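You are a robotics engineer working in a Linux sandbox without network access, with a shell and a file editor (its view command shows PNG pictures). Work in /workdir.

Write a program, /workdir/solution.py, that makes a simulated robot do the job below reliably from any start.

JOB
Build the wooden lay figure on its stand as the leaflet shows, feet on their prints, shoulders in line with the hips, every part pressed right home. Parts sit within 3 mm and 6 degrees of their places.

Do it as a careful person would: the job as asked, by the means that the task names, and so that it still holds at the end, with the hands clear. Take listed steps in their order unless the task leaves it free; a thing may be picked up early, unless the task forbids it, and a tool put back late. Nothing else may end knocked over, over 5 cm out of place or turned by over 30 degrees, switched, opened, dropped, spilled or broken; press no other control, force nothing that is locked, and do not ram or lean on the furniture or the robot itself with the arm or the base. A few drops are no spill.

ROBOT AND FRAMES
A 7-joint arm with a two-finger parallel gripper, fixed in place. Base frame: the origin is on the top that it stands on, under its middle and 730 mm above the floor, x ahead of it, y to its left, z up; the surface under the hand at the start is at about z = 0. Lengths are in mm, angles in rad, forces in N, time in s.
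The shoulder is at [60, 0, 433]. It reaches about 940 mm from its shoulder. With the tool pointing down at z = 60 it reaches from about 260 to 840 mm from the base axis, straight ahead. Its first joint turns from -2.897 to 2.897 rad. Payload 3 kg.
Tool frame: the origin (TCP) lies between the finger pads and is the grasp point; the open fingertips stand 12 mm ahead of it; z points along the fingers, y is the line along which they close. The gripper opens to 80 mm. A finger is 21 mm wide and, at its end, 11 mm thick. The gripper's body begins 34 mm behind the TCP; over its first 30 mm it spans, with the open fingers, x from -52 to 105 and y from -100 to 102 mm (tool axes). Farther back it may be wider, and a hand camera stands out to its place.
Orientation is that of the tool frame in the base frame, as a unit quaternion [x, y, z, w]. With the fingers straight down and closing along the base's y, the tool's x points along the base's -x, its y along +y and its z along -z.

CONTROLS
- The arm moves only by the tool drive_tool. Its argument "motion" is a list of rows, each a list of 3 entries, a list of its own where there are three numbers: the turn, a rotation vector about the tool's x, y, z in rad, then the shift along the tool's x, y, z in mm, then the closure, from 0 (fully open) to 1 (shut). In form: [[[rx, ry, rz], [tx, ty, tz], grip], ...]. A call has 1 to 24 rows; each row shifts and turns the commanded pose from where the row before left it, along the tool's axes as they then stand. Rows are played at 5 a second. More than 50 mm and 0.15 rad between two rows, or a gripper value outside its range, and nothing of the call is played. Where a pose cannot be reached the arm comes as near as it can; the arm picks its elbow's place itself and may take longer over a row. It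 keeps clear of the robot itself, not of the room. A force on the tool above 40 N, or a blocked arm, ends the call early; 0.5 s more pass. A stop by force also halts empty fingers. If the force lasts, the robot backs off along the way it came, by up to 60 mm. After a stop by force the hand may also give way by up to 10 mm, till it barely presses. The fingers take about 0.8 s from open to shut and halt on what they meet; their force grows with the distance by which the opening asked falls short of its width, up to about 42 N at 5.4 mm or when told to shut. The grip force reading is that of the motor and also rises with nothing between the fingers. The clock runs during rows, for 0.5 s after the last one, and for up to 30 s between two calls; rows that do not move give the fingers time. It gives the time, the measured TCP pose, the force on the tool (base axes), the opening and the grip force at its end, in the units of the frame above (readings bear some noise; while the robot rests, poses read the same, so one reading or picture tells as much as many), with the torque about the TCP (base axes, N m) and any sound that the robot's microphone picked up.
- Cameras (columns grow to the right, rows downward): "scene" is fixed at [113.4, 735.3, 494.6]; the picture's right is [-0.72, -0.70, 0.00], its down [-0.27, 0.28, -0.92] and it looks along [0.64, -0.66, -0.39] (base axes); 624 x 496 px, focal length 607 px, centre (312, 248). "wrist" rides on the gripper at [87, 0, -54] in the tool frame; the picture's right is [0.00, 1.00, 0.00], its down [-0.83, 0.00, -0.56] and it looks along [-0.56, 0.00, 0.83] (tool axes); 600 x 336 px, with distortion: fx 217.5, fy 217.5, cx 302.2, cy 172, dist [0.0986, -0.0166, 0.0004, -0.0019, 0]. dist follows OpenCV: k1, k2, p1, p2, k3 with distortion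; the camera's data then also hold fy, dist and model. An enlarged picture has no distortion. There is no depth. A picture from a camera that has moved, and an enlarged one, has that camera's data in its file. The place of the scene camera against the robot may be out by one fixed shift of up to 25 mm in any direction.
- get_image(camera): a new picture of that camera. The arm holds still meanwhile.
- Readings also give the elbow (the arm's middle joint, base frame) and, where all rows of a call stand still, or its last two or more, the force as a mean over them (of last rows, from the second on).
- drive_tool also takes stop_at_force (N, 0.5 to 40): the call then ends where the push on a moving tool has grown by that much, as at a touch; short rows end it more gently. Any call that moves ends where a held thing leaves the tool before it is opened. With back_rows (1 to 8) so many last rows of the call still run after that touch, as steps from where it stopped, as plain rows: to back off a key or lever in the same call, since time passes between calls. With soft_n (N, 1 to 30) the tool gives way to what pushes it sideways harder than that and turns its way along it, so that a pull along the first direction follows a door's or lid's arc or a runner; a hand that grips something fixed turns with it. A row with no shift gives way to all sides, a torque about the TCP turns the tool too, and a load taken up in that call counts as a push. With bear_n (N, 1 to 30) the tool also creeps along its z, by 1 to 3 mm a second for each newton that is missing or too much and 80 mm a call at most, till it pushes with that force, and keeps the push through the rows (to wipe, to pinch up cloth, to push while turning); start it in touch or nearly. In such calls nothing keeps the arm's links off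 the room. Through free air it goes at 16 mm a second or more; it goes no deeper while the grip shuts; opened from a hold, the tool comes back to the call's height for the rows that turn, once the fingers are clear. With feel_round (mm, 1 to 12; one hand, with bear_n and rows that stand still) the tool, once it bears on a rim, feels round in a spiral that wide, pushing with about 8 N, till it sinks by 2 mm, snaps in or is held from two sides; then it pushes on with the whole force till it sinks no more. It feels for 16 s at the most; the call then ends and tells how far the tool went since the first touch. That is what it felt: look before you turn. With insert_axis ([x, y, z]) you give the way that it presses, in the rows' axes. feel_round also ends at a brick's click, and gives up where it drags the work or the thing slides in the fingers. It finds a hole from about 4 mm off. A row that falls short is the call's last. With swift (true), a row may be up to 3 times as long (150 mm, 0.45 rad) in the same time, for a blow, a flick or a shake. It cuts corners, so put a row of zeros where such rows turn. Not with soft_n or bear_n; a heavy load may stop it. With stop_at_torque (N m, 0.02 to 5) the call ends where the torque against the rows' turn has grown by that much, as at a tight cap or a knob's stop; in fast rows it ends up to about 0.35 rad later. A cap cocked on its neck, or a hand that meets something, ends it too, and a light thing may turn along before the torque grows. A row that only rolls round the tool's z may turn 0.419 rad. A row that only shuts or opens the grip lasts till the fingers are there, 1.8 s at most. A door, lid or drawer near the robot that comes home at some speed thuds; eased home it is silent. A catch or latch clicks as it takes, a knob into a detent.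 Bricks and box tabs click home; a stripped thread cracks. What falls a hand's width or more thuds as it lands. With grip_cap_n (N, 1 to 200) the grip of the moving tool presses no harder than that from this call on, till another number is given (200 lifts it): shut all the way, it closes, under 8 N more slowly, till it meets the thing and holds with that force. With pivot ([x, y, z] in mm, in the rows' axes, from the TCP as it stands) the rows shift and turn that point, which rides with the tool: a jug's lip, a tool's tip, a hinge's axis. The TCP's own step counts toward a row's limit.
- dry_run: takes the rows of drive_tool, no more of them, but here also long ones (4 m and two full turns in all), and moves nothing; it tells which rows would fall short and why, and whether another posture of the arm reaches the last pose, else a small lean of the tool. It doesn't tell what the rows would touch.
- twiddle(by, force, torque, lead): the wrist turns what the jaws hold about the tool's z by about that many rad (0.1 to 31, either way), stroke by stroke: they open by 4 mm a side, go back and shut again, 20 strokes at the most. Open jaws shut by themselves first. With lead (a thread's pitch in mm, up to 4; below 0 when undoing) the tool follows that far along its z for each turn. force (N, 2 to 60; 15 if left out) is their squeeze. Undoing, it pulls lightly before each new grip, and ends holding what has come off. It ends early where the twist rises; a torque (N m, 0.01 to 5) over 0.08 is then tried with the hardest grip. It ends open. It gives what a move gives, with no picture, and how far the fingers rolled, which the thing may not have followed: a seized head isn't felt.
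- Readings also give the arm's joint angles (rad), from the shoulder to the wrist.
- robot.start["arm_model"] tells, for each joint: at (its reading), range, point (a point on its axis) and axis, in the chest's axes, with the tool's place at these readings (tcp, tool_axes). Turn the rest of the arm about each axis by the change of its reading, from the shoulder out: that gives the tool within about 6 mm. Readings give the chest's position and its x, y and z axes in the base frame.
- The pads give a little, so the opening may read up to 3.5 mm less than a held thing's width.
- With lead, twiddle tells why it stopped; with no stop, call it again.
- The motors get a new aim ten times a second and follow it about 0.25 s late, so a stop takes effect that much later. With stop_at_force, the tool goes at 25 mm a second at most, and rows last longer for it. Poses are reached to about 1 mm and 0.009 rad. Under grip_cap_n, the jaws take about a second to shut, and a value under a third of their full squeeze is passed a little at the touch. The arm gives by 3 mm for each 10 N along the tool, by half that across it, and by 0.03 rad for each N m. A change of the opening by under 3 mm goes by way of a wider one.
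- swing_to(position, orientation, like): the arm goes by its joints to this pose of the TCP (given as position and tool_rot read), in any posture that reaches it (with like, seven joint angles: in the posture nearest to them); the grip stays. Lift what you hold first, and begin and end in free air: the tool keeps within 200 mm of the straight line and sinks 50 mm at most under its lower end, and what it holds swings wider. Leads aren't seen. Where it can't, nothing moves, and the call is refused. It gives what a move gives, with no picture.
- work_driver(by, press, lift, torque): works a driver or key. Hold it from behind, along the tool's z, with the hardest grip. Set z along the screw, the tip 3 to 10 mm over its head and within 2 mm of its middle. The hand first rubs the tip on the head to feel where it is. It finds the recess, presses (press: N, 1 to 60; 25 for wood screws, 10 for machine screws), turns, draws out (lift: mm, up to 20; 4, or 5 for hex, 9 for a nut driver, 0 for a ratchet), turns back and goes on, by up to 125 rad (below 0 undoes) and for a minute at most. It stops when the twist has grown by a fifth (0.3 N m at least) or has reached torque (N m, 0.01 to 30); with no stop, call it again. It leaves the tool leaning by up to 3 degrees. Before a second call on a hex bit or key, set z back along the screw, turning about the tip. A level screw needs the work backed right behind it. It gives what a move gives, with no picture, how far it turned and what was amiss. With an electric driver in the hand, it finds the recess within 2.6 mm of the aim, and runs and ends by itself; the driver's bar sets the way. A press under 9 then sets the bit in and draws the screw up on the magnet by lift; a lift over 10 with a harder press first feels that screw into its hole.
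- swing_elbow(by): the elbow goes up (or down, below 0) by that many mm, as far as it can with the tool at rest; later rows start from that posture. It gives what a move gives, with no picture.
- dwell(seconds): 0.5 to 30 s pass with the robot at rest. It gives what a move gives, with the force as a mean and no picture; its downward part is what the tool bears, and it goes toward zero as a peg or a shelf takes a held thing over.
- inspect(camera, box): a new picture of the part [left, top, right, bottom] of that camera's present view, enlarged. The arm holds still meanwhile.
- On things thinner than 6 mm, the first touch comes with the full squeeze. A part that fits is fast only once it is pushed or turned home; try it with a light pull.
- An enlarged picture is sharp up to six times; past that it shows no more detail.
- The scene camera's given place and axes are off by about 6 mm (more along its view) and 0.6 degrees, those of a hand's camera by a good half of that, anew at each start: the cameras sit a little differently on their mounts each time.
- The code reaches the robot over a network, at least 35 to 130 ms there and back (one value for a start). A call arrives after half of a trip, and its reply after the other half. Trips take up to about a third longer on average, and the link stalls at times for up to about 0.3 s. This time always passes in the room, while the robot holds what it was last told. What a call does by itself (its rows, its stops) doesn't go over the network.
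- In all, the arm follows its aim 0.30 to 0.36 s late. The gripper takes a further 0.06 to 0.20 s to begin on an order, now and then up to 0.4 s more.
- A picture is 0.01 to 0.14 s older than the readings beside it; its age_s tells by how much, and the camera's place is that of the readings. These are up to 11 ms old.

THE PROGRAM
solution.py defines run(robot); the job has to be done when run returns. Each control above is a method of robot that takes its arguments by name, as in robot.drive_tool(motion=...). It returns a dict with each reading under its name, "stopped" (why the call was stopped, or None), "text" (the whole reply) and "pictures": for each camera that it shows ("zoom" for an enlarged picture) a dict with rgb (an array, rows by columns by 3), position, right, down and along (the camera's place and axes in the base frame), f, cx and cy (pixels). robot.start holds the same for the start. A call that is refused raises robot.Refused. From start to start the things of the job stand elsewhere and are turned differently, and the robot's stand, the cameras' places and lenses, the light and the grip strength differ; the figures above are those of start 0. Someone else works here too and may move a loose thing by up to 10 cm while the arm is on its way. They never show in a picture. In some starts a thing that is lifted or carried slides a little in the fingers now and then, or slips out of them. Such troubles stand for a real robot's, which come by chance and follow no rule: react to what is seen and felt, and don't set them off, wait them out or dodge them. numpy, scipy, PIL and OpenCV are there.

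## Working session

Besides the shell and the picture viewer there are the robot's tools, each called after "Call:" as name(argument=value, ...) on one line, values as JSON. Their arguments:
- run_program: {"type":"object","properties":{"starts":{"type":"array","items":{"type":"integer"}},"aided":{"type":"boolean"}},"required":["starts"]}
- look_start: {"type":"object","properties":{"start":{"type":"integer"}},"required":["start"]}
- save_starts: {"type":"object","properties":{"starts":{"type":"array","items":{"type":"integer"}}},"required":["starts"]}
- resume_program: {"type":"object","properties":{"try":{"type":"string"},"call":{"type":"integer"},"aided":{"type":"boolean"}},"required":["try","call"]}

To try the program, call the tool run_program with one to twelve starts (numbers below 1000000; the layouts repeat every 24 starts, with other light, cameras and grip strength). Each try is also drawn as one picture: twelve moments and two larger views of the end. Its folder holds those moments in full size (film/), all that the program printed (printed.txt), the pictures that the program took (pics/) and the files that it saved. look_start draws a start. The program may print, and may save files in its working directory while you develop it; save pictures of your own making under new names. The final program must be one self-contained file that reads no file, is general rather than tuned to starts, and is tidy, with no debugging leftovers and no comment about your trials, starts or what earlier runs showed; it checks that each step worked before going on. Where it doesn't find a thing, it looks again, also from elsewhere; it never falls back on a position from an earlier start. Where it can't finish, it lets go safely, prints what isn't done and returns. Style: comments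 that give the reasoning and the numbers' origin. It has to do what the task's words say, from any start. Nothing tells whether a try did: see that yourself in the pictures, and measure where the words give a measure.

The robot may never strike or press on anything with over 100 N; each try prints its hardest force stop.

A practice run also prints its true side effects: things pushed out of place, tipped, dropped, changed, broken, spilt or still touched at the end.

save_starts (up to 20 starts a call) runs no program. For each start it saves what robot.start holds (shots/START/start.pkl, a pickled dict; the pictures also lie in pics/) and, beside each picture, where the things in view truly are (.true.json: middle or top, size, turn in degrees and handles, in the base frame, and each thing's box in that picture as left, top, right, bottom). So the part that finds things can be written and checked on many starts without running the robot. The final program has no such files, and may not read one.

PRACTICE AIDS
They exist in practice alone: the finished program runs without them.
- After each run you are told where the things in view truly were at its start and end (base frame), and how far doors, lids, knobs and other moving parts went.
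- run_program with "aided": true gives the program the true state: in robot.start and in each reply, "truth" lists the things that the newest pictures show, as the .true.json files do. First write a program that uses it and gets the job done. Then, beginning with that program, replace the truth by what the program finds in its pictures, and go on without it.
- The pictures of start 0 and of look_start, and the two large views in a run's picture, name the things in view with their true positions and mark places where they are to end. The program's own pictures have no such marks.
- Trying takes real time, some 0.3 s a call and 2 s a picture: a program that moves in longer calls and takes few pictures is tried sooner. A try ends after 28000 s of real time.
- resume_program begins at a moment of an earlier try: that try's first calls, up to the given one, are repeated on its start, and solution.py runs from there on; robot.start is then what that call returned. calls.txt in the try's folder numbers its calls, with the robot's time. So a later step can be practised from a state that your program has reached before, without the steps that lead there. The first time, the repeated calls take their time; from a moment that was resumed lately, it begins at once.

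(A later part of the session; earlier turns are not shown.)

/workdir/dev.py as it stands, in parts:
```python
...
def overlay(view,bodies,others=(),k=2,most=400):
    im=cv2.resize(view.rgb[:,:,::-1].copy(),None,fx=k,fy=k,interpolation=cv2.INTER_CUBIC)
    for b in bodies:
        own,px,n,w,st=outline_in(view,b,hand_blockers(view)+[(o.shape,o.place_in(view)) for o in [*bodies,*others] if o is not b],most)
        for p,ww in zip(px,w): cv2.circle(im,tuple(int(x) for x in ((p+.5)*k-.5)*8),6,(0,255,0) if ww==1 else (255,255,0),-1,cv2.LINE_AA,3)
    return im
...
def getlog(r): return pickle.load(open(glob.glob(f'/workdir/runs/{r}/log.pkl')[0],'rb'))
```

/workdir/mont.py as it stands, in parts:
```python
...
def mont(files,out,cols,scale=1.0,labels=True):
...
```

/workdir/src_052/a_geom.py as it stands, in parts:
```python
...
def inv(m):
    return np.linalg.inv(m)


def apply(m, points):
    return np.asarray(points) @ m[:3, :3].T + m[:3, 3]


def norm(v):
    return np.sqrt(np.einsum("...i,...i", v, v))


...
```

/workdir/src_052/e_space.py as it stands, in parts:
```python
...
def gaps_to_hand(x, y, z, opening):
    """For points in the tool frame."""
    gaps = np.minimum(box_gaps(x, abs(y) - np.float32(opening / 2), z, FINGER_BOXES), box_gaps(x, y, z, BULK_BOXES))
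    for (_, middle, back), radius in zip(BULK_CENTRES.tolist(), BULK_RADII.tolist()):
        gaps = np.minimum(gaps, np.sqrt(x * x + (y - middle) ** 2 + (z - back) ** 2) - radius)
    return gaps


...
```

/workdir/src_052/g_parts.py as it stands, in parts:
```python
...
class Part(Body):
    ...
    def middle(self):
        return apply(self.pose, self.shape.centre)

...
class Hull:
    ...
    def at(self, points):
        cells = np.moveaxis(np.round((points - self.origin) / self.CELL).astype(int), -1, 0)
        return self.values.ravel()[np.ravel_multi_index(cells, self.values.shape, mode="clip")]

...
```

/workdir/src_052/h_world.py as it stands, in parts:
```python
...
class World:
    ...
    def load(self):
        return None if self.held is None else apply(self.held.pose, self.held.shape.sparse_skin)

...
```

Call:
run_program(starts=[1011,1012,1013,1014,1015,1016,1017,1018,1019,1020,1021,1022])

```text
start 1011: the program ran to its end; ended at 1645 s after 972 calls; force stops 0; side effects: none; picture: runs/052_start1011/film.png
truly, at the start (base frame, mm): wooden pelvis middle [300.0, -174.0, 24.0], turned -95.0 degrees; wooden arm middle [276.0, -114.0, 12.0], turned -68.0 degrees; wooden arm middle [428.0, -85.0, 73.0], turned 0.0 degrees; wooden foot middle [781.0, 146.0, 23.0], turned -65.0 degrees; wooden shin middle [862.0, -112.0, 41.0], turned -171.0 degrees; wooden thigh middle [701.0, 164.0, 45.0], turned -5.0 degrees; wooden foot middle [441.0, 47.0, 23.0], turned -12.0 degrees; wooden shin middle [842.0, 85.0, 41.0], turned 70.0 degrees; wooden thigh middle [819.0, -123.0, 45.0], turned -8.0 degrees; waist ball middle [564.0, 193.0, 17.0], turned -177.0 degrees; wooden chest middle [560.0, 108.0, 35.0], turned 94.0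 degrees; neck piece middle [294.0, -86.0, 21.0], turned -59.0 degrees; egg-shaped head middle [632.0, 132.0, 25.0], turned 68.0 degrees
truly, at the end (base frame, mm): wooden pelvis middle [580.0, 0.0, 187.0], turned -180.0 degrees; wooden arm middle [618.0, 1.0, 213.0], turned 0.0 degrees; wooden arm middle [542.0, 0.0, 213.0], turned -180.0 degrees; wooden foot middle [594.0, 10.0, 43.0], turned -179.0 degrees; wooden shin middle [595.0, 0.0, 81.0], turned 2.0 degrees; wooden thigh middle [566.0, 0.0, 141.0], turned 66.0 degrees; wooden foot middle [566.0, 10.0, 43.0], turned 179.0 degrees; wooden shin middle [566.0, 0.0, 81.0], turned 60.0 degrees; wooden thigh middle [595.0, 0.0, 141.0], turned -169.0 degrees; waist ball middle [580.0, 0.0, 210.0], turned -175.0 degrees; wooden chest middle [580.0, 0.0, 240.0], turned -180.0 degrees; neck piece middle [580.0, 0.0, 271.0], turned -21.0 degrees; egg-shaped head middle [580.0, 1.0, 291.0], turned 29.0 degrees
Setback: the arm needs another grip.
Setback: a carry was stopped (stopped in row 1: the held thing left the tool; the commanded pose is now the measured one).
Setback: a carry was stopped (stopped in row 2: the held thing left the tool; the commanded pose is now the measured one).
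The figure is built.

start 1012: the program ran to its end; ended at 1162 s after 729 calls; force stops 0; side effects: none; picture: runs/052_start1012/film.png
truly, at the start (base frame, mm): wooden pelvis middle [407.0, 494.0, 27.0], turned 43.0 degrees; wooden arm middle [275.0, 275.0, 33.0], turned -121.0 degrees; wooden arm middle [292.0, 243.0, 73.0], turned 45.0 degrees; wooden foot middle [431.0, 741.0, 23.0], turned -62.0 degrees; wooden shin middle [481.0, 413.0, 41.0], turned 83.0 degrees; wooden thigh middle [234.0, 548.0, 45.0], turned -11.0 degrees; wooden foot middle [325.0, 609.0, 23.0], turned 0.0 degrees; wooden shin middle [537.0, 477.0, 41.0], turned -47.0 degrees; wooden thigh middle [518.0, 523.0, 45.0], turned 58.0 degrees; waist ball middle [35.0, 349.0, 22.0], turned 103.0 degrees; wooden chest middle [158.0, 361.0, 35.0], turned 146.0 degrees; neck piece middle [357.0, 220.0, 21.0], turned 70.0 degrees; egg-shaped head middle [421.0, 333.0, 25.0], turned 68.0 degrees; lay figure leaflet middle [617.0, 257.0, 133.0], turned -141.0 degrees; figure stand middle [339.0, 410.0, 23.0], turned -135.0 degrees; lay figure work mat middle [332.0, 417.0, 59.0], turned -135.0 degrees
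truly, at the end (base frame, mm): wooden pelvis middle [339.0, 409.0, 187.0], turned 45.0 degrees; wooden arm middle [312.0, 382.0, 213.0], turned -135.0 degrees; wooden arm middle [366.0, 435.0, 213.0], turned 45.0 degrees; wooden foot middle [342.0, 426.0, 43.0], turned -135.0 degrees; wooden shin middle [329.0, 398.0, 81.0], turned 86.0 degrees; wooden thigh middle [349.0, 419.0, 141.0], turned -133.0 degrees; wooden foot middle [322.0, 405.0, 43.0], turned -136.0 degrees; wooden shin middle [349.0, 419.0, 81.0], turned 29.0 degrees; wooden thigh middle [329.0, 398.0, 141.0], turned -139.0 degrees; waist ball middle [339.0, 409.0, 210.0], turned -155.0 degrees; wooden chest middle [339.0, 409.0, 240.0], turned -135.0 degrees; neck piece middle [339.0, 409.0, 271.0], turned 173.0 degrees; egg-shaped head middle [339.0, 408.0, 291.0], turned 142.0 degrees
Setback: the foot is no longer where it was.
Setback: the arm is no longer where it was.
The figure is built.

start 1013: the program ran to its end; ended at 952 s after 598 calls; force stops 0; side effects: none; picture: runs/052_start1013/film.png
truly, at the start (base frame, mm): wooden pelvis middle [255.0, 286.0, 27.0], turned -99.0 degrees; wooden arm middle [309.0, 118.0, 73.0], turned -135.0 degrees; wooden arm middle [363.0, 172.0, 73.0], turned 45.0 degrees; wooden foot middle [591.0, 337.0, 23.0], turned 71.0 degrees; wooden shin middle [370.0, 527.0, 41.0], turned -150.0 degrees; wooden thigh middle [680.0, 416.0, 45.0], turned -146.0 degrees; wooden foot middle [454.0, 581.0, 23.0], turned 99.0 degrees; wooden shin middle [554.0, 272.0, 41.0], turned -120.0 degrees; wooden thigh middle [610.0, 565.0, 45.0], turned -92.0 degrees; waist ball middle [278.0, 442.0, 22.0], turned -77.0 degrees; wooden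 chest middle [175.0, 346.0, 35.0], turned -150.0 degrees; neck piece middle [487.0, 269.0, 21.0], turned 74.0 degrees; egg-shaped head middle [360.0, 47.0, 17.0], turned -35.0 degrees; lay figure leaflet middle [610.0, 141.0, 133.0], turned -136.0 degrees
truly, at the end (base frame, mm): wooden pelvis middle [410.0, 338.0, 187.0], turned -135.0 degrees; wooden arm middle [383.0, 311.0, 213.0], turned -135.0 degrees; wooden arm middle [437.0, 365.0, 213.0], turned 45.0 degrees; wooden foot middle [393.0, 335.0, 43.0], turned -135.0 degrees; wooden shin middle [421.0, 349.0, 81.0], turned 154.0 degrees; wooden thigh middle [400.0, 328.0, 141.0], turned 20.0 degrees; wooden foot middle [414.0, 355.0, 43.0], turned -135.0 degrees; wooden shin middle [400.0, 328.0, 81.0], turned -1.0 degrees; wooden thigh middle [421.0, 349.0, 141.0], turned 86.0 degrees; waist ball middle [410.0, 338.0, 210.0], turned -149.0 degrees; wooden chest middle [410.0, 338.0, 241.0], turned 45.0 degrees; neck piece middle [410.0, 338.0, 271.0], turned 155.0 degrees; egg-shaped head middle [410.0, 338.0, 291.0], turned -9.0 degrees
The figure is built.

start 1014: the program ran to its end; ended at 1117 s after 669 calls; force stops 0; side effects: none; picture: runs/052_start1014/film.png
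truly, at the start (base frame, mm): wooden pelvis middle [541.0, 353.0, 27.0], turned -60.0 degrees; wooden arm middle [252.0, 115.0, 73.0], turned -180.0 degrees; wooden arm middle [328.0, 115.0, 73.0], turned 0.0 degrees; wooden foot middle [773.0, 81.0, 23.0], turned -54.0 degrees; wooden shin middle [815.0, 333.0, 33.0], turned 118.0 degrees; wooden thigh middle [765.0, 256.0, 45.0], turned -13.0 degrees; wooden foot middle [304.0, 220.0, 23.0], turned -97.0 degrees; wooden shin middle [528.0, 90.0, 41.0], turned -100.0 degrees; wooden thigh middle [744.0, 182.0, 45.0], turned -110.0 degrees; waist ball middle [386.0, 232.0, 22.0], turned -105.0 degrees; wooden chest middle [609.0, 400.0, 27.0], turned -2.0 degrees; neck piece middle [244.0, 54.0, 21.0], turned -152.0 degrees; egg-shaped head middle [461.0, 65.0, 25.0], turned 100.0 degrees; figure stand middle [480.0, 200.0, 23.0], turned 180.0 degrees; lay figure work mat middle [480.0, 210.0, 59.0], turned -180.0 degrees; lay figure leaflet middle [541.0, -93.0, 133.0], turned -174.0 degrees
truly, at the end (base frame, mm): wooden pelvis middle [480.0, 200.0, 187.0], turned -179.0 degrees; wooden arm middle [442.0, 200.0, 213.0], turned 180.0 degrees; wooden arm middle [518.0, 200.0, 213.0], turned 0.0 degrees; wooden foot middle [465.0, 210.0, 43.0], turned 180.0 degrees; wooden shin middle [465.0, 200.0, 81.0], turned -72.0 degrees; wooden thigh middle [465.0, 200.0, 141.0], turned -175.0 degrees; wooden foot middle [494.0, 210.0, 43.0], turned -180.0 degrees; wooden shin middle [494.0, 200.0, 81.0], turned 86.0 degrees; wooden thigh middle [494.0, 200.0, 141.0], turned -11.0 degrees; waist ball middle [480.0, 200.0, 210.0], turned -153.0 degrees; wooden chest middle [480.0, 200.0, 240.0], turned 0.0 degrees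; neck piece middle [480.0, 200.0, 271.0], turned 176.0 degrees; egg-shaped head middle [480.0, 200.0, 291.0], turned 130.0 degrees
Setback: a swing was stopped (the held thing left the tool; the commanded pose is now the measured one).
Setback: a move was stopped (stopped in row 6: the held thing left the tool; the commanded pose is now the measured one).
The figure is built.

start 1015: the program ran to its end; ended at 1155 s after 664 calls; force stops 0; side effects: none; picture: runs/052_start1015/film.png
truly, at the start (base frame, mm): wooden pelvis middle [282.0, 95.0, 27.0], turned -12.0 degrees; wooden arm middle [352.0, 15.0, 73.0], turned -180.0 degrees; wooden arm middle [506.0, -6.0, 33.0], turned 158.0 degrees; wooden foot middle [623.0, 200.0, 23.0], turned -82.0 degrees; wooden shin middle [586.0, 263.0, 41.0], turned -127.0 degrees; wooden thigh middle [848.0, 55.0, 45.0], turned -136.0 degrees; wooden foot middle [873.0, 113.0, 23.0], turned 19.0 degrees; wooden shin middle [873.0, 235.0, 41.0], turned 57.0 degrees; wooden thigh middle [820.0, 140.0, 45.0], turned -20.0 degrees; waist ball middle [442.0, -34.0, 22.0], turned 133.0 degrees; wooden chest middle [591.0, -1.0, 35.0], turned -147.0 degrees; neck piece middle [473.0, 212.0, 21.0], turned -58.0 degrees; egg-shaped head middle [366.0, 56.0, 25.0], turned 110.0 degrees; lay figure leaflet middle [577.0, -201.0, 133.0], turned 176.0 degrees
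truly, at the end (base frame, mm): wooden pelvis middle [580.0, 100.0, 187.0], turned 179.0 degrees; wooden arm middle [542.0, 100.0, 213.0], turned -180.0 degrees; wooden arm middle [618.0, 100.0, 213.0], turned 0.0 degrees; wooden foot middle [595.0, 109.0, 43.0], turned 179.0 degrees; wooden shin middle [595.0, 100.0, 81.0], turned -62.0 degrees; wooden thigh middle [565.0, 100.0, 141.0], turned 43.0 degrees; wooden foot middle [566.0, 109.0, 43.0], turned 179.0 degrees; wooden shin middle [566.0, 100.0, 81.0], turned -122.0 degrees; wooden thigh middle [595.0, 100.0, 141.0], turned 152.0 degrees; waist ball middle [580.0, 100.0, 210.0], turned -119.0 degrees; wooden chest middle [580.0, 100.0, 240.0], turned 0.0 degrees; neck piece middle [580.0, 100.0, 271.0], turned 20.0 degrees; egg-shaped head middle [580.0, 100.0, 291.0], turned 21.0 degrees
Setback: the foot isn't as it was seen.
Setback: the arm is no longer where it was.
The figure is built.

start 1016: the program ran to its end; ended at 1334 s after 723 calls; force stops 0; side effects: none; picture: runs/052_start1016/film.png
truly, at the start (base frame, mm): wooden pelvis middle [686.0, 344.0, 23.0], turned 172.0 degrees; wooden arm middle [240.0, 128.0, 15.0], turned -25.0 degrees; wooden arm middle [378.0, 65.0, 73.0], turned 0.0 degrees; wooden foot middle [743.0, 349.0, 15.0], turned -178.0 degrees; wooden shin middle [686.0, 46.0, 41.0], turned 97.0 degrees; wooden thigh middle [749.0, 265.0, 45.0], turned -66.0 degrees; wooden foot middle [501.0, 351.0, 15.0], turned -28.0 degrees; wooden shin middle [368.0, 231.0, 41.0], turned 132.0 degrees; wooden thigh middle [830.0, 16.0, 45.0], turned -173.0 degrees; waist ball middle [567.0, 327.0, 22.0], turned -71.0 degrees; wooden chest middle [536.0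, 255.0, 35.0], turned -58.0 degrees; egg-shaped head middle [426.0, 120.0, 25.0], turned -19.0 degrees; lay figure leaflet middle [539.0, -163.0, 133.0], turned -176.0 degrees; figure stand middle [530.0, 150.0, 23.0], turned -180.0 degrees; lay figure work mat middle [530.0, 160.0, 59.0], turned -180.0 degrees
truly, at the end (base frame, mm): wooden pelvis middle [530.0, 150.0, 187.0], turned -180.0 degrees; wooden arm middle [568.0, 149.0, 213.0], turned -1.0 degrees; wooden arm middle [492.0, 150.0, 213.0], turned 179.0 degrees; wooden foot middle [545.0, 159.0, 43.0], turned 180.0 degrees; wooden shin middle [545.0, 150.0, 81.0], turned -82.0 degrees; wooden thigh middle [515.0, 150.0, 141.0], turned 76.0 degrees; wooden foot middle [515.0, 159.0, 43.0], turned 180.0 degrees; wooden shin middle [515.0, 150.0, 81.0], turned 98.0 degrees; wooden thigh middle [545.0, 150.0, 141.0], turned 27.0 degrees; waist ball middle [530.0, 150.0, 210.0], turned -91.0 degrees; wooden chest middle [530.0, 150.0, 241.0], turned 179.0 degrees; neck piece middle [143.0, 170.0, 7.0], turned 157.0 degrees; egg-shaped head middle [426.0, 120.0, 25.0], turned -18.0 degrees; lay figure leaflet middle [539.0, -163.0, 133.0], turned -176.0 degrees
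Setback: the neck can't be gripped.
Setback: the neck can't be gripped.
Setback: the neck can't be gripped.
Setback: the neck can't be gripped.
Setback: the neck can't be gripped.
Setback: the neck can't be gripped.
Setback: the neck can't be gripped.
Not done: neck, head not on the figure.

start 1017: the program ran to its end; ended at 1072 s after 651 calls; force stops 0; side effects: none; picture: runs/052_start1017/film.png
truly, at the start (base frame, mm): wooden pelvis middle [650.0, 396.0, 23.0], turned 16.0 degrees; wooden arm middle [252.0, 115.0, 73.0], turned -180.0 degrees; wooden arm middle [328.0, 115.0, 73.0], turned 0.0 degrees; wooden foot middle [740.0, 298.0, 23.0], turned 166.0 degrees; wooden shin middle [460.0, 347.0, 41.0], turned -12.0 degrees; wooden thigh middle [783.0, 240.0, 45.0], turned -179.0 degrees; wooden foot middle [595.0, 334.0, 23.0], turned 79.0 degrees; wooden shin middle [285.0, 238.0, 41.0], turned 34.0 degrees; wooden thigh middle [523.0, 366.0, 45.0], turned -71.0 degrees; waist ball middle [436.0, 296.0, 22.0], turned -130.0 degrees; wooden chest middle [634.0, 149.0, 35.0], turned 58.0 degrees; neck piece middle [483.0, 395.0, 7.0], turned -1.0 degrees; egg-shaped head middle [761.0, 185.0, 25.0], turned 19.0 degrees; lay figure leaflet middle [429.0, -109.0, 133.0], turned -170.0 degrees; figure stand middle [480.0, 200.0, 23.0], turned 180.0 degrees; lay figure work mat middle [480.0, 210.0, 59.0], turned -180.0 degrees
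truly, at the end (base frame, mm): wooden pelvis middle [480.0, 199.0, 187.0], turned -1.0 degrees; wooden arm middle [442.0, 200.0, 213.0], turned 180.0 degrees; wooden arm middle [518.0, 199.0, 213.0], turned 0.0 degrees; wooden foot middle [494.0, 209.0, 43.0], turned -180.0 degrees; wooden shin middle [465.0, 200.0, 81.0], turned -7.0 degrees; wooden thigh middle [465.0, 199.0, 141.0], turned 12.0 degrees; wooden foot middle [465.0, 209.0, 43.0], turned -179.0 degrees; wooden shin middle [494.0, 199.0, 81.0], turned -5.0 degrees; wooden thigh middle [494.0, 199.0, 141.0], turned -52.0 degrees; waist ball middle [480.0, 199.0, 210.0], turned 97.0 degrees; wooden chest middle [480.0, 199.0, 240.0], turned 0.0 degrees; neck piece middle [480.0, 199.0, 271.0], turned -158.0 degrees; egg-shaped head middle [480.0, 199.0, 290.0], turned 20.0 degrees; figure stand middle [480.0, 200.0, 23.0], turned 180.0 degrees; lay figure work mat middle [480.0, 210.0, 59.0], turned -180.0 degrees
Setback: no neck is to be seen.
The figure is built.

start 1018: the program ran to its end; ended at 1171 s after 667 calls; force stops 0; side effects: none; picture: runs/052_start1018/film.png
truly, at the start (base frame, mm): wooden pelvis middle [535.0, 201.0, 27.0], turned -140.0 degrees; wooden arm middle [352.0, 15.0, 73.0], turned -180.0 degrees; wooden arm middle [494.0, -24.0, 14.0], turned -180.0 degrees; wooden foot middle [664.0, 228.0, 23.0], turned -64.0 degrees; wooden shin middle [872.0, 84.0, 41.0], turned 147.0 degrees; wooden thigh middle [834.0, -30.0, 45.0], turned 97.0 degrees; wooden foot middle [383.0, 249.0, 23.0], turned 130.0 degrees; wooden shin middle [762.0, 307.0, 33.0], turned 117.0 degrees; wooden thigh middle [861.0, 229.0, 45.0], turned -137.0 degrees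; waist ball middle [237.0, 191.0, 14.0], turned 174.0 degrees; wooden chest middle [464.0, 229.0, 35.0], turned -90.0 degrees; neck piece middle [285.0, 222.0, 21.0], turned -58.0 degrees; egg-shaped head middle [858.0, 183.0, 25.0], turned -165.0 degrees
truly, at the end (base frame, mm): wooden pelvis middle [580.0, 100.0, 187.0], turned -180.0 degrees; wooden arm middle [619.0, 100.0, 213.0], turned 0.0 degrees; wooden arm middle [542.0, 100.0, 213.0], turned 180.0 degrees; wooden foot middle [566.0, 110.0, 43.0], turned 179.0 degrees; wooden shin middle [566.0, 100.0, 81.0], turned 3.0 degrees; wooden thigh middle [595.0, 100.0, 141.0], turned -71.0 degrees; wooden foot middle [595.0, 110.0, 43.0], turned 179.0 degrees; wooden shin middle [595.0, 100.0, 81.0], turned -75.0 degrees; wooden thigh middle [566.0, 100.0, 141.0], turned 41.0 degrees; waist ball middle [580.0, 100.0, 210.0], turned -47.0 degrees; wooden chest middle [580.0, 100.0, 240.0], turned 180.0 degrees; neck piece middle [580.0, 100.0, 271.0], turned 56.0 degrees; egg-shaped head middle [580.0, 100.0, 291.0], turned 72.0 degrees; figure stand middle [580.0, 100.0, 23.0], turned 180.0 degrees; lay figure work mat middle [580.0, 110.0, 59.0], turned -180.0 degrees
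Setback: the neck is no longer where it was.
The figure is built.

start 1019: the program ran to its end; ended at 958 s after 614 calls; force stops 0; side effects: none; picture: runs/052_start1019/film.png
truly, at the start (base frame, mm): wooden pelvis middle [384.0, 276.0, 27.0], turned 33.0 degrees; wooden arm middle [352.0, 15.0, 73.0], turned -180.0 degrees; wooden arm middle [428.0, 15.0, 73.0], turned 0.0 degrees; wooden foot middle [700.0, 27.0, 23.0], turned 6.0 degrees; wooden shin middle [839.0, -34.0, 41.0], turned 168.0 degrees; wooden thigh middle [771.0, 291.0, 37.0], turned -122.0 degrees; wooden foot middle [525.0, 202.0, 23.0], turned 119.0 degrees; wooden shin middle [676.0, 252.0, 41.0], turned 64.0 degrees; wooden thigh middle [607.0, -11.0, 45.0], turned -164.0 degrees; waist ball middle [632.0, 294.0, 16.0], turned -103.0 degrees; wooden chest middle [471.0, 147.0, 35.0], turned -88.0 degrees; neck piece middle [664.0, 29.0, 21.0], turned -118.0 degrees; egg-shaped head middle [460.0, 59.0, 25.0], turned 124.0 degrees; figure stand middle [580.0, 100.0, 23.0], turned 180.0 degrees; lay figure work mat middle [580.0, 110.0, 59.0], turned -180.0 degrees; lay figure leaflet middle [627.0, -205.0, 133.0], turned -175.0 degrees
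truly, at the end (base frame, mm): wooden pelvis middle [580.0, 101.0, 187.0], turned 0.0 degrees; wooden arm middle [542.0, 101.0, 213.0], turned -180.0 degrees; wooden arm middle [618.0, 101.0, 213.0], turned 0.0 degrees; wooden foot middle [565.0, 110.0, 43.0], turned -179.0 degrees; wooden shin middle [594.0, 101.0, 81.0], turned -43.0 degrees; wooden thigh middle [595.0, 101.0, 141.0], turned 43.0 degrees; wooden foot middle [594.0, 110.0, 43.0], turned -179.0 degrees; wooden shin middle [565.0, 100.0, 81.0], turned -2.0 degrees; wooden thigh middle [565.0, 100.0, 141.0], turned 61.0 degrees; waist ball middle [580.0, 101.0, 210.0], turned 82.0 degrees; wooden chest middle [580.0, 101.0, 240.0], turned -180.0 degrees; neck piece middle [580.0, 101.0, 271.0], turned -37.0 degrees; egg-shaped head middle [580.0, 101.0, 291.0], turned 36.0 degrees; lay figure leaflet middle [627.0, -205.0, 133.0], turned -175.0 degrees; figure stand middle [580.0, 100.0, 23.0], turned -180.0 degrees
The figure is built.

start 1020: the program ran to its end; ended at 1334 s after 840 calls; force stops 0; side effects: none; picture: runs/052_start1020/film.png
truly, at the start (base frame, mm): wooden pelvis middle [97.0, 385.0, 27.0], turned -58.0 degrees; wooden arm middle [238.0, 259.0, 73.0], turned -135.0 degrees; wooden arm middle [292.0, 313.0, 73.0], turned 45.0 degrees; wooden foot middle [266.0, 692.0, 15.0], turned -78.0 degrees; wooden shin middle [280.0, 571.0, 41.0], turned 85.0 degrees; wooden thigh middle [421.0, 528.0, 45.0], turned -153.0 degrees; wooden foot middle [207.0, 624.0, 15.0], turned 103.0 degrees; wooden shin middle [544.0, 499.0, 41.0], turned 40.0 degrees; wooden thigh middle [385.0, 675.0, 45.0], turned -88.0 degrees; waist ball middle [166.0, 582.0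, 16.0], turned 89.0 degrees; wooden chest middle [124.0, 269.0, 35.0], turned 130.0 degrees; neck piece middle [317.0, 375.0, 21.0], turned 115.0 degrees; egg-shaped head middle [537.0, 675.0, 25.0], turned -103.0 degrees; figure stand middle [339.0, 481.0, 23.0], turned -135.0 degrees; lay figure work mat middle [332.0, 488.0, 59.0], turned -135.0 degrees
truly, at the end (base frame, mm): wooden pelvis middle [340.0, 480.0, 187.0], turned 45.0 degrees; wooden arm middle [313.0, 453.0, 213.0], turned -135.0 degrees; wooden arm middle [367.0, 507.0, 213.0], turned 45.0 degrees; wooden foot middle [343.0, 497.0, 43.0], turned -135.0 degrees; wooden shin middle [330.0, 470.0, 81.0], turned 86.0 degrees; wooden thigh middle [330.0, 470.0, 141.0], turned 38.0 degrees; wooden foot middle [323.0, 477.0, 43.0], turned -135.0 degrees; wooden shin middle [350.0, 490.0, 81.0], turned -31.0 degrees; wooden thigh middle [350.0, 490.0, 141.0], turned 81.0 degrees; waist ball middle [340.0, 480.0, 210.0], turned -156.0 degrees; wooden chest middle [340.0, 480.0, 240.0], turned 45.0 degrees; neck piece middle [340.0, 480.0, 271.0], turned -155.0 degrees; egg-shaped head middle [340.0, 480.0, 291.0], turned -176.0 degrees; figure stand middle [340.0, 480.0, 23.0], turned -135.0 degrees; lay figure work mat middle [332.0, 488.0, 59.0], turned -135.0 degrees
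Setback: a move was stopped (stopped in row 9: the held thing left the tool; the commanded pose is now the measured one).
Setback: a carry was stopped (stopped in row 1: the held thing left the tool; the commanded pose is now the measured one).
The figure is built.

start 1021: the program ran to its end; ended at 917 s after 568 calls; force stops 0; side effects: none; picture: runs/052_start1021/film.png
truly, at the start (base frame, mm): wooden pelvis middle [428.0, 247.0, 27.0], turned 19.0 degrees; wooden arm middle [252.0, 15.0, 73.0], turned -180.0 degrees; wooden arm middle [328.0, 15.0, 73.0], turned 0.0 degrees; wooden foot middle [739.0, 86.0, 23.0], turned -87.0 degrees; wooden shin middle [759.0, 265.0, 41.0], turned 49.0 degrees; wooden thigh middle [607.0, 95.0, 45.0], turned 104.0 degrees; wooden foot middle [577.0, -25.0, 23.0], turned -21.0 degrees; wooden shin middle [364.0, 215.0, 41.0], turned 159.0 degrees; wooden thigh middle [500.0, -13.0, 45.0], turned 50.0 degrees; waist ball middle [426.0, -20.0, 22.0], turned -40.0 degrees; wooden chest middle [242.0, 269.0, 35.0], turned -153.0 degrees; neck piece middle [265.0, -27.0, 21.0], turned -4.0 degrees; egg-shaped head middle [804.0, 244.0, 17.0], turned 67.0 degrees; figure stand middle [480.0, 100.0, 23.0], turned 180.0 degrees; lay figure work mat middle [480.0, 110.0, 59.0], turned -180.0 degrees
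truly, at the end (base frame, mm): wooden pelvis middle [480.0, 100.0, 187.0], turned 0.0 degrees; wooden arm middle [442.0, 100.0, 213.0], turned -179.0 degrees; wooden arm middle [518.0, 100.0, 213.0], turned 1.0 degrees; wooden foot middle [465.0, 109.0, 43.0], turned -180.0 degrees; wooden shin middle [494.0, 100.0, 81.0], turned -140.0 degrees; wooden thigh middle [494.0, 100.0, 141.0], turned 110.0 degrees; wooden foot middle [494.0, 109.0, 43.0], turned 180.0 degrees; wooden shin middle [465.0, 100.0, 81.0], turned -80.0 degrees; wooden thigh middle [465.0, 100.0, 141.0], turned 103.0 degrees; waist ball middle [480.0, 100.0, 210.0], turned -53.0 degrees; wooden chest middle [480.0, 100.0, 240.0], turned -179.0 degrees; neck piece middle [480.0, 100.0, 271.0], turned -1.0 degrees; egg-shaped head middle [480.0, 100.0, 291.0], turned -64.0 degrees
Setback: the thigh isn't as it was seen.
The figure is built.

start 1022: the program ran to its end; ended at 943 s after 576 calls; force stops 0; side effects: none; picture: runs/052_start1022/film.png
truly, at the start (base frame, mm): wooden pelvis middle [744.0, 29.0, 27.0], turned 93.0 degrees; wooden arm middle [352.0, -35.0, 73.0], turned -180.0 degrees; wooden arm middle [428.0, -35.0, 73.0], turned 0.0 degrees; wooden foot middle [702.0, -30.0, 23.0], turned 169.0 degrees; wooden shin middle [800.0, 30.0, 41.0], turned -46.0 degrees; wooden thigh middle [541.0, -77.0, 45.0], turned 52.0 degrees; wooden foot middle [481.0, 241.0, 20.0], turned 6.0 degrees; wooden shin middle [619.0, 197.0, 41.0], turned 163.0 degrees; wooden thigh middle [802.0, -57.0, 45.0], turned -87.0 degrees; waist ball middle [570.0, 152.0, 22.0], turned 134.0 degrees; wooden chest middle [240.0, 16.0, 16.0], turned 90.0 degrees; neck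 piece middle [364.0, 208.0, 21.0], turned -145.0 degrees; egg-shaped head middle [649.0, -90.0, 25.0], turned -153.0 degrees; figure stand middle [580.0, 50.0, 23.0], turned 180.0 degrees; lay figure work mat middle [580.0, 60.0, 59.0], turned -180.0 degrees; lay figure leaflet middle [698.0, -229.0, 133.0], turned -179.0 degrees
truly, at the end (base frame, mm): wooden pelvis middle [580.0, 50.0, 187.0], turned 180.0 degrees; wooden arm middle [542.0, 50.0, 213.0], turned -180.0 degrees; wooden arm middle [618.0, 50.0, 213.0], turned 0.0 degrees; wooden foot middle [566.0, 60.0, 43.0], turned 179.0 degrees; wooden shin middle [595.0, 50.0, 81.0], turned 166.0 degrees; wooden thigh middle [566.0, 50.0, 141.0], turned -51.0 degrees; wooden foot middle [595.0, 60.0, 43.0], turned -180.0 degrees; wooden shin middle [566.0, 50.0, 81.0], turned 117.0 degrees; wooden thigh middle [595.0, 50.0, 141.0], turned 93.0 degrees; waist ball middle [580.0, 50.0, 210.0], turned -12.0 degrees; wooden chest middle [580.0, 50.0, 240.0], turned 0.0 degrees; neck piece middle [580.0, 50.0, 271.0], turned -100.0 degrees; egg-shaped head middle [580.0, 50.0, 291.0], turned -71.0 degrees
The figure is built.
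```

View /workdir/runs/052_start1016/film.png

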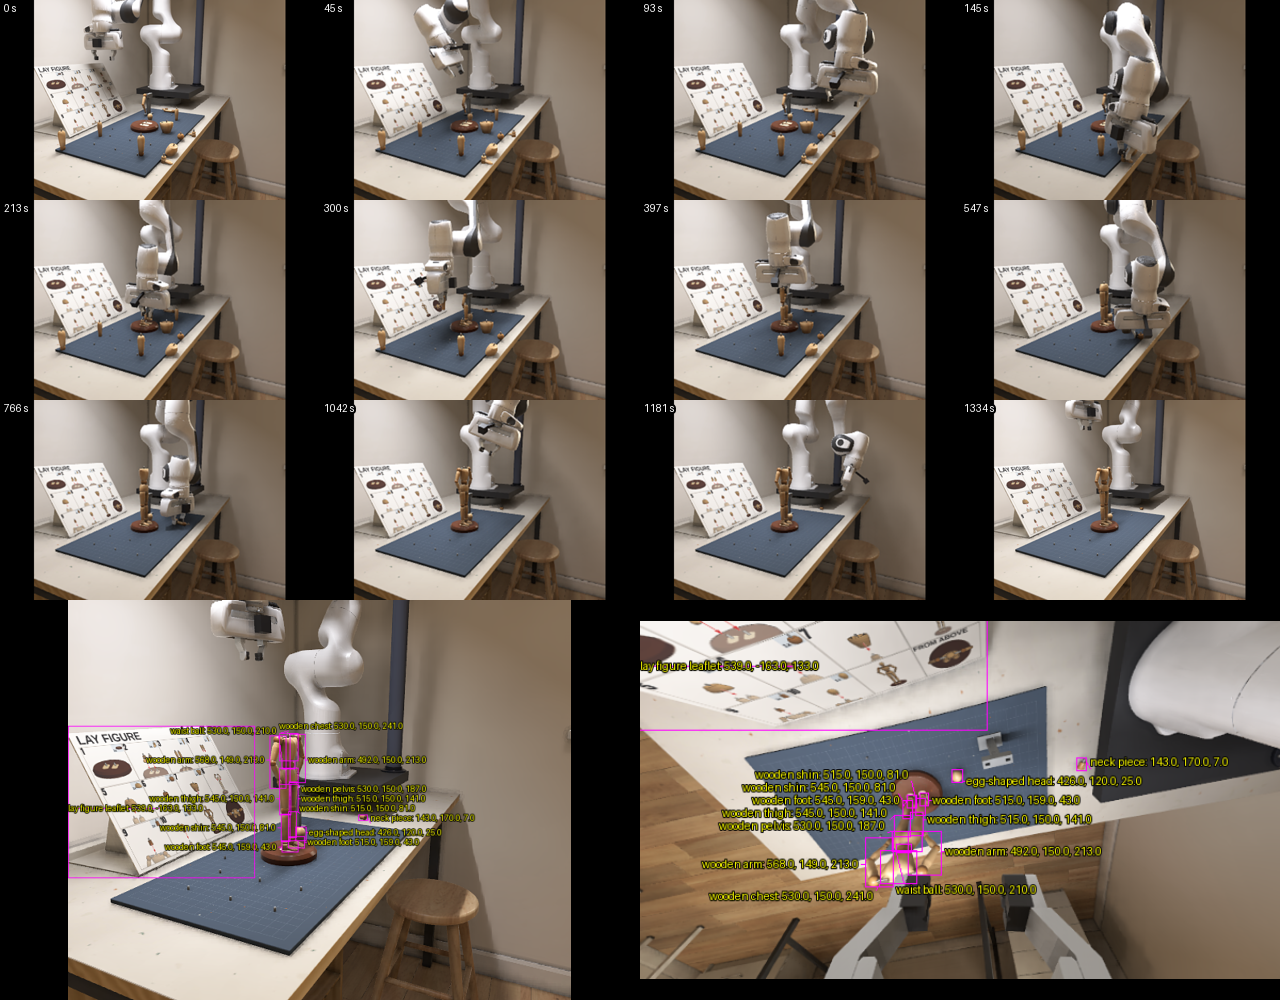

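```bash
cd /workdir && cp solution.py final_052.py; grep -n -B2 -A5 "^PLATE" src/b_shapes.py; cut -c1-200 v/sim_new2.txt | grep -c .; grep FAIL v/sim_new2.txt | cut -c1-300; cat t/lying.py
```

```text
124-
125-# The robot's own foot plate with the drum under it, and its column and post, in the base frame.
126:PLATE = Shape([box((-205, -131, 65), (147, 213, 100)), lathe([(0, 125), (65, 125)], STEEL)], gap=3)
127-COLUMNS = Shape([lathe([(100, 73, 93), (150, 70, 70), (240, 60, 60), (400, 60, 60)], STEEL, shift(60, 0, 0)),
128-                 lathe([(100, 27), (850, 27)], STEEL, shift(-165, 180, 0))], gap=5)
129-
130-# ---------------------------------------------------------------------------
131-# The hand, in the tool frame, measured in the scene camera's pictures.
24
from t.sim2 import *
import dev
rng=np.random.default_rng(int(sys.argv[1])); kinds=sys.argv[3:] ; N=int(sys.argv[2])
def rest(w,kind,lie,xy,yaw):
    from scipy.spatial import ConvexHull
    S=SHAPES[kind]; H=ConvexHull(S.points); c=S.core.mean(0); R=turn(yaw*EZ)@lie
    # roll onto the nearest stable face
    eq=H.equations; n=eq[:,:3]; d=-(n@c+eq[:,3]); down=-R[2,:3]
    k=np.argmin(d+30*(1-n@down)+1e3*(n@down<.93)); R=R@swing(n[k],down) if lie[2,2]<.9 else R
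    P=shift(*xy,0)@R@shift(*-c); pts=apply(P,S.points); z=(w.floor(pts)-pts[:,2]).max()
    return w.bench@shift(0,0,z)@P
def one(w,kind):
    b=Builder.__new__(Builder); b.world=w; b.robot=w.robot; b.looked_ahead=True; w.parked=Counter(); o=[]
    for n in range(8):
        try: m=b.choose()
        except Trouble: return o+['**FAIL']
        homes=w.due()[1]; h=min(homes,key=lambda h:norm((w.stand@h-m.leave.place)[:3,3])); home=m.part.kind==kind and norm((w.stand@h-m.leave.place)[:3,3])<1
        pl=m.leave.place; o.append(('' if home else 'P:'+m.part.kind+'(%.0f) '%np.degrees(np.arccos(np.clip(pl[2,2],-1,1))))+desc(m))
        if home: return o
        w.loose.remove(m.part); w.parked[m.part.kind]+=1
        if m.part.kind=='arm' and abs(pl[2,1])<.9:
            c=apply(pl,SHAPES['arm'].centre); R=swing(pl[:3,1],np.sign(pl[2,1])*EZ)@pose(pl[:3,:3]); pl=shift(c[0],c[1],16)@R@shift(*-SHAPES['arm'].centre)
        if m.part.kind=='foot' and .75<pl[2,2]<.99: pl=shift(*pl[:2,3],8)@turn(heading(pl)*EZ)
        w.loose.append(Part(m.part.kind,pl))
    return o+['**LOOP']
W={}
for i in range(N):
  for kind in kinds:
    L=int(rng.integers(24))
    if L not in W: W[L]=real(L)
    w=copy(W[L]); w.built=[]; w.loose=list(w.loose); advance(w,kind); w.loose=[p for p in w.loose if p.kind!=kind]
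    if kind in('foot','shin','thigh','arm'): w.built.append((kind,w.due()[1][int(rng.integers(2))]))
    ls=lies(kind)[0 if kind=='arm' else 1:]; li=int(rng.integers(len(ls))); sp=w.space()
    while True:
        xy=np.clip(rng.normal(0,[130,90]),MAT_LOW+5,MAT_HIGH-5); P=rest(w,kind,ls[li],xy,rng.uniform(0,7))
        pts=apply(P,SHAPES[kind].skin)
        if sp.tree.query(pts)[0].min()>1 and not any(b.shape.inside(apply(inv(b.pose),pts),0).any() for b in w.fixtures()+w.loose if b.shape not in (DISC,)) or norm(xy)<45 and sp.tree.query(pts[pts[:,2]>32])[0].min()>1: break
    w.loose.append(Part(kind,P)); t=time.time()
    print(L,kind,li,np.round(xy),' | '.join(one(w,kind)),'%.0fs'%(time.time()-t),flush=True)
```

Call:
save_starts(starts=[176,200,224,248,272,296,320,344,368,392,416,440,464,488,512,536,560,584,608,1016])

```text
shots/176: start.pkl, pics/000_scene.true.json, pics/000_wrist.true.json
shots/200: start.pkl, pics/000_scene.true.json, pics/000_wrist.true.json
shots/224: start.pkl, pics/000_scene.true.json, pics/000_wrist.true.json
shots/248: start.pkl, pics/000_scene.true.json, pics/000_wrist.true.json
shots/272: start.pkl, pics/000_scene.true.json, pics/000_wrist.true.json
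shots/296: start.pkl, pics/000_scene.true.json, pics/000_wrist.true.json
shots/320: start.pkl, pics/000_scene.true.json, pics/000_wrist.true.json
shots/344: start.pkl, pics/000_scene.true.json, pics/000_wrist.true.json
shots/368: start.pkl, pics/000_scene.true.json, pics/000_wrist.true.json
shots/392: start.pkl, pics/000_scene.true.json, pics/000_wrist.true.json
shots/416: start.pkl, pics/000_scene.true.json, pics/000_wrist.true.json
shots/440: start.pkl, pics/000_scene.true.json, pics/000_wrist.true.json
shots/464: start.pkl, pics/000_scene.true.json, pics/000_wrist.true.json
shots/488: start.pkl, pics/000_scene.true.json, pics/000_wrist.true.json
shots/512: start.pkl, pics/000_scene.true.json, pics/000_wrist.true.json
shots/536: start.pkl, pics/000_scene.true.json, pics/000_wrist.true.json
shots/560: start.pkl, pics/000_scene.true.json, pics/000_wrist.true.json
shots/584: start.pkl, pics/000_scene.true.json, pics/000_wrist.true.json
shots/608: start.pkl, pics/000_scene.true.json, pics/000_wrist.true.json
shots/1016: start.pkl, pics/000_scene.true.json, pics/000_wrist.true.json
```

```bash
cd /workdir && python3 - <<'E'
import json,glob
for s in [8,176,200,224,248,272,296,320,344,368,392,416,440,464,488,512,536,560,584,608,1016]:
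    o=set()
    for f in glob.glob(f'shots/{s}/pics/*.true.json'):
        T=json.load(open(f)); T=T['things'] if isinstance(T,dict) and 'things' in T else T
        for t in T:
            if 'neck' in t['name']: o.add((tuple(t['centre']),t['yaw']))
    print(s,o)
E
cat > t/neck8.py <<'E'
from t.ev import *
for f in sorted(glob.glob('runs/0[2-5]*_start*/log.pkl')):
    r=f.split('/')[1]
    if int(r.split('start')[1])%24!=8: continue
    D=pickle.load(open(f,'rb'))
    if not isinstance(D,dict): continue
    last=None
    for e in D['ev']:
        if e[0]=='truth':
            T=e[2]['things'] if isinstance(e[2],dict) else e[2]
            for t in T:
                if 'neck' in t['name']:
                    c=np.array(t['centre'])
                    if last is None or norm(c-last)>6 and c[2]<10: print(r,e[1],c,t['yaw']); last=c
E
./py t/neck8.py
```

```text
8 {((197.0, 104.0, 7.0), -96.0)}
176 set()
200 {((197.0, 104.0, 7.0), -96.0)}
224 {((197.0, 104.0, 7.0), -96.0)}
248 {((197.0, 104.0, 7.0), -96.0)}
272 {((197.0, 104.0, 7.0), -96.0)}
296 {((197.0, 104.0, 7.0), -96.0)}
320 {((197.0, 104.0, 7.0), -96.0)}
344 {((197.0, 104.0, 7.0), -96.0)}
368 {((197.0, 104.0, 7.0), -96.0)}
392 {((197.0, 104.0, 7.0), -96.0)}
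416 {((197.0, 104.0, 7.0), -96.0)}
440 {((197.0, 104.0, 7.0), -96.0)}
464 {((197.0, 104.0, 7.0), -96.0)}
488 {((197.0, 104.0, 7.0), -96.0)}
512 {((197.0, 104.0, 7.0), -96.0)}
536 {((197.0, 104.0, 7.0), -96.0)}
560 {((197.0, 104.0, 7.0), -96.0)}
584 {((197.0, 104.0, 7.0), -96.0)}
608 set()
1016 set()
030_start8 1 [197. 104.   7.] -96.0
030_start8 395 [187. 122.   7.] 103.0
041_start104 1 [197. 104.   7.] -96.0
042_start104 1 [197. 104.   7.] -96.0
047_start128 21 [197. 104.   7.] -96.0
047_start128 386 [193. 115.   7.] 102.0
051_start152 1 [197. 104.   7.] -96.0
051_start152 535 [177. 139.   7.] 116.0
```

```bash
cd /workdir && grep -v '^$' runs/051_start152/printed.txt | grep -E '^#5[2-6][0-9] ' | cut -c1-150 | head -8; cat > t/neck8b.py <<'E'
from t.ev import *
r='051_start152'; D=getlog(r)
for e in D['ev']:
    if e[0]=='truth' and 515<e[1]<575:
        T=e[2]['things'] if isinstance(e[2],dict) else e[2]
        print(e[1],[(t['name'][:10],t['centre'],t['yaw']) for t in T if 'neck' in t['name'] or 'arm' in t['name'] and t['centre'][0]<330])
w,V=at(r,520,'refit'); w2,V2=at(r,520,'measure')
g=w.shunned[-1]; neck=next(p for p in w.loose if p.kind=='neck'); arm=min((p for p in w.loose if p.kind=='arm'),key=lambda p:p.middle()[0])
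N=apply(neck.pose,neck.shape.skin); A=apply(arm.pose,arm.shape.skin)
print('arm-neck',cKDTree(A).query(N)[0].min(),'hand-neck',gaps_to_hand(*apply(inv(g),N).T,w.robot.opening).min(),w.robot.opening)
ims=[overlay(v,[neck,arm],k=640/v.size[0]) for v in V[-2:]]+[overlay(v,[neck],k=640/v.size[0]) for v in V2[-2:]]
mont(ims,'v/a.jpg',2,1)
E
./py t/neck8b.py
```

```text
#522 t898   judge base 0.68 chest 0.75/190 [-0.2  0.1  0.2] 0.2 
#522 t898   HOME chest 9 open 0
#522 t898   TRUE chest[  0.5  -0.2 212.1] y0.1 t0.0
#522 t898 FETCH arm [240. 129.  16.] cost 5.6 w15 c-6,5 t42>45 skew 14 to [417. 307.  17.]
#529 t926   refit 0.75 [-0.4 -0.3 -0. ]
#534 t937   lifted w 13.6
#536 t937   measure 0.70 slide [-3.4 -0.2  2.2] [-2.1  0.6 -5.6] w 13.6 
#536 t937   PARK
521 [('wooden arm', [240.0, 128.0, 15.0], -25.0), ('neck piece', [197.0, 104.0, 7.0], -96.0)]
522 [('wooden arm', [240.0, 128.0, 15.0], -25.0), ('neck piece', [197.0, 104.0, 7.0], -96.0)]
527 [('wooden arm', [240.0, 128.0, 15.0], -25.0), ('neck piece', [197.0, 104.0, 7.0], -96.0)]
529 [('wooden arm', [240.0, 128.0, 15.0], -25.0), ('neck piece', [197.0, 104.0, 7.0], -96.0)]
535 [('wooden arm', [237.0, 134.0, 112.0], -37.0), ('neck piece', [177.0, 139.0, 7.0], 116.0)]
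536 [('wooden arm', [237.0, 134.0, 112.0], -37.0), ('neck piece', [177.0, 139.0, 7.0], 116.0)]
544 [('neck piece', [177.0, 139.0, 7.0], 116.0)]
546 [('neck piece', [177.0, 139.0, 7.0], 116.0)]
549 [('neck piece', [177.0, 139.0, 7.0], 116.0)]
553 [('neck piece', [177.0, 139.0, 7.0], 116.0)]
556 [('neck piece', [177.0, 139.0, 7.0], 116.0)]
558 [('neck piece', [177.0, 139.0, 7.0], 116.0)]
560 [('neck piece', [177.0, 139.0, 7.0], 116.0)]
562 [('neck piece', [177.0, 139.0, 7.0], 116.0)]
564 [('neck piece', [177.0, 139.0, 7.0], 116.0)]
567 [('neck piece', [177.0, 139.0, 7.0], 116.0)]
571 [('neck piece', [177.0, 139.0, 7.0], 116.0)]
574 [('neck piece', [177.0, 139.0, 7.0], 116.0)]
arm-neck 7.549897994900958 hand-neck 35.563533368488116 36.1
```

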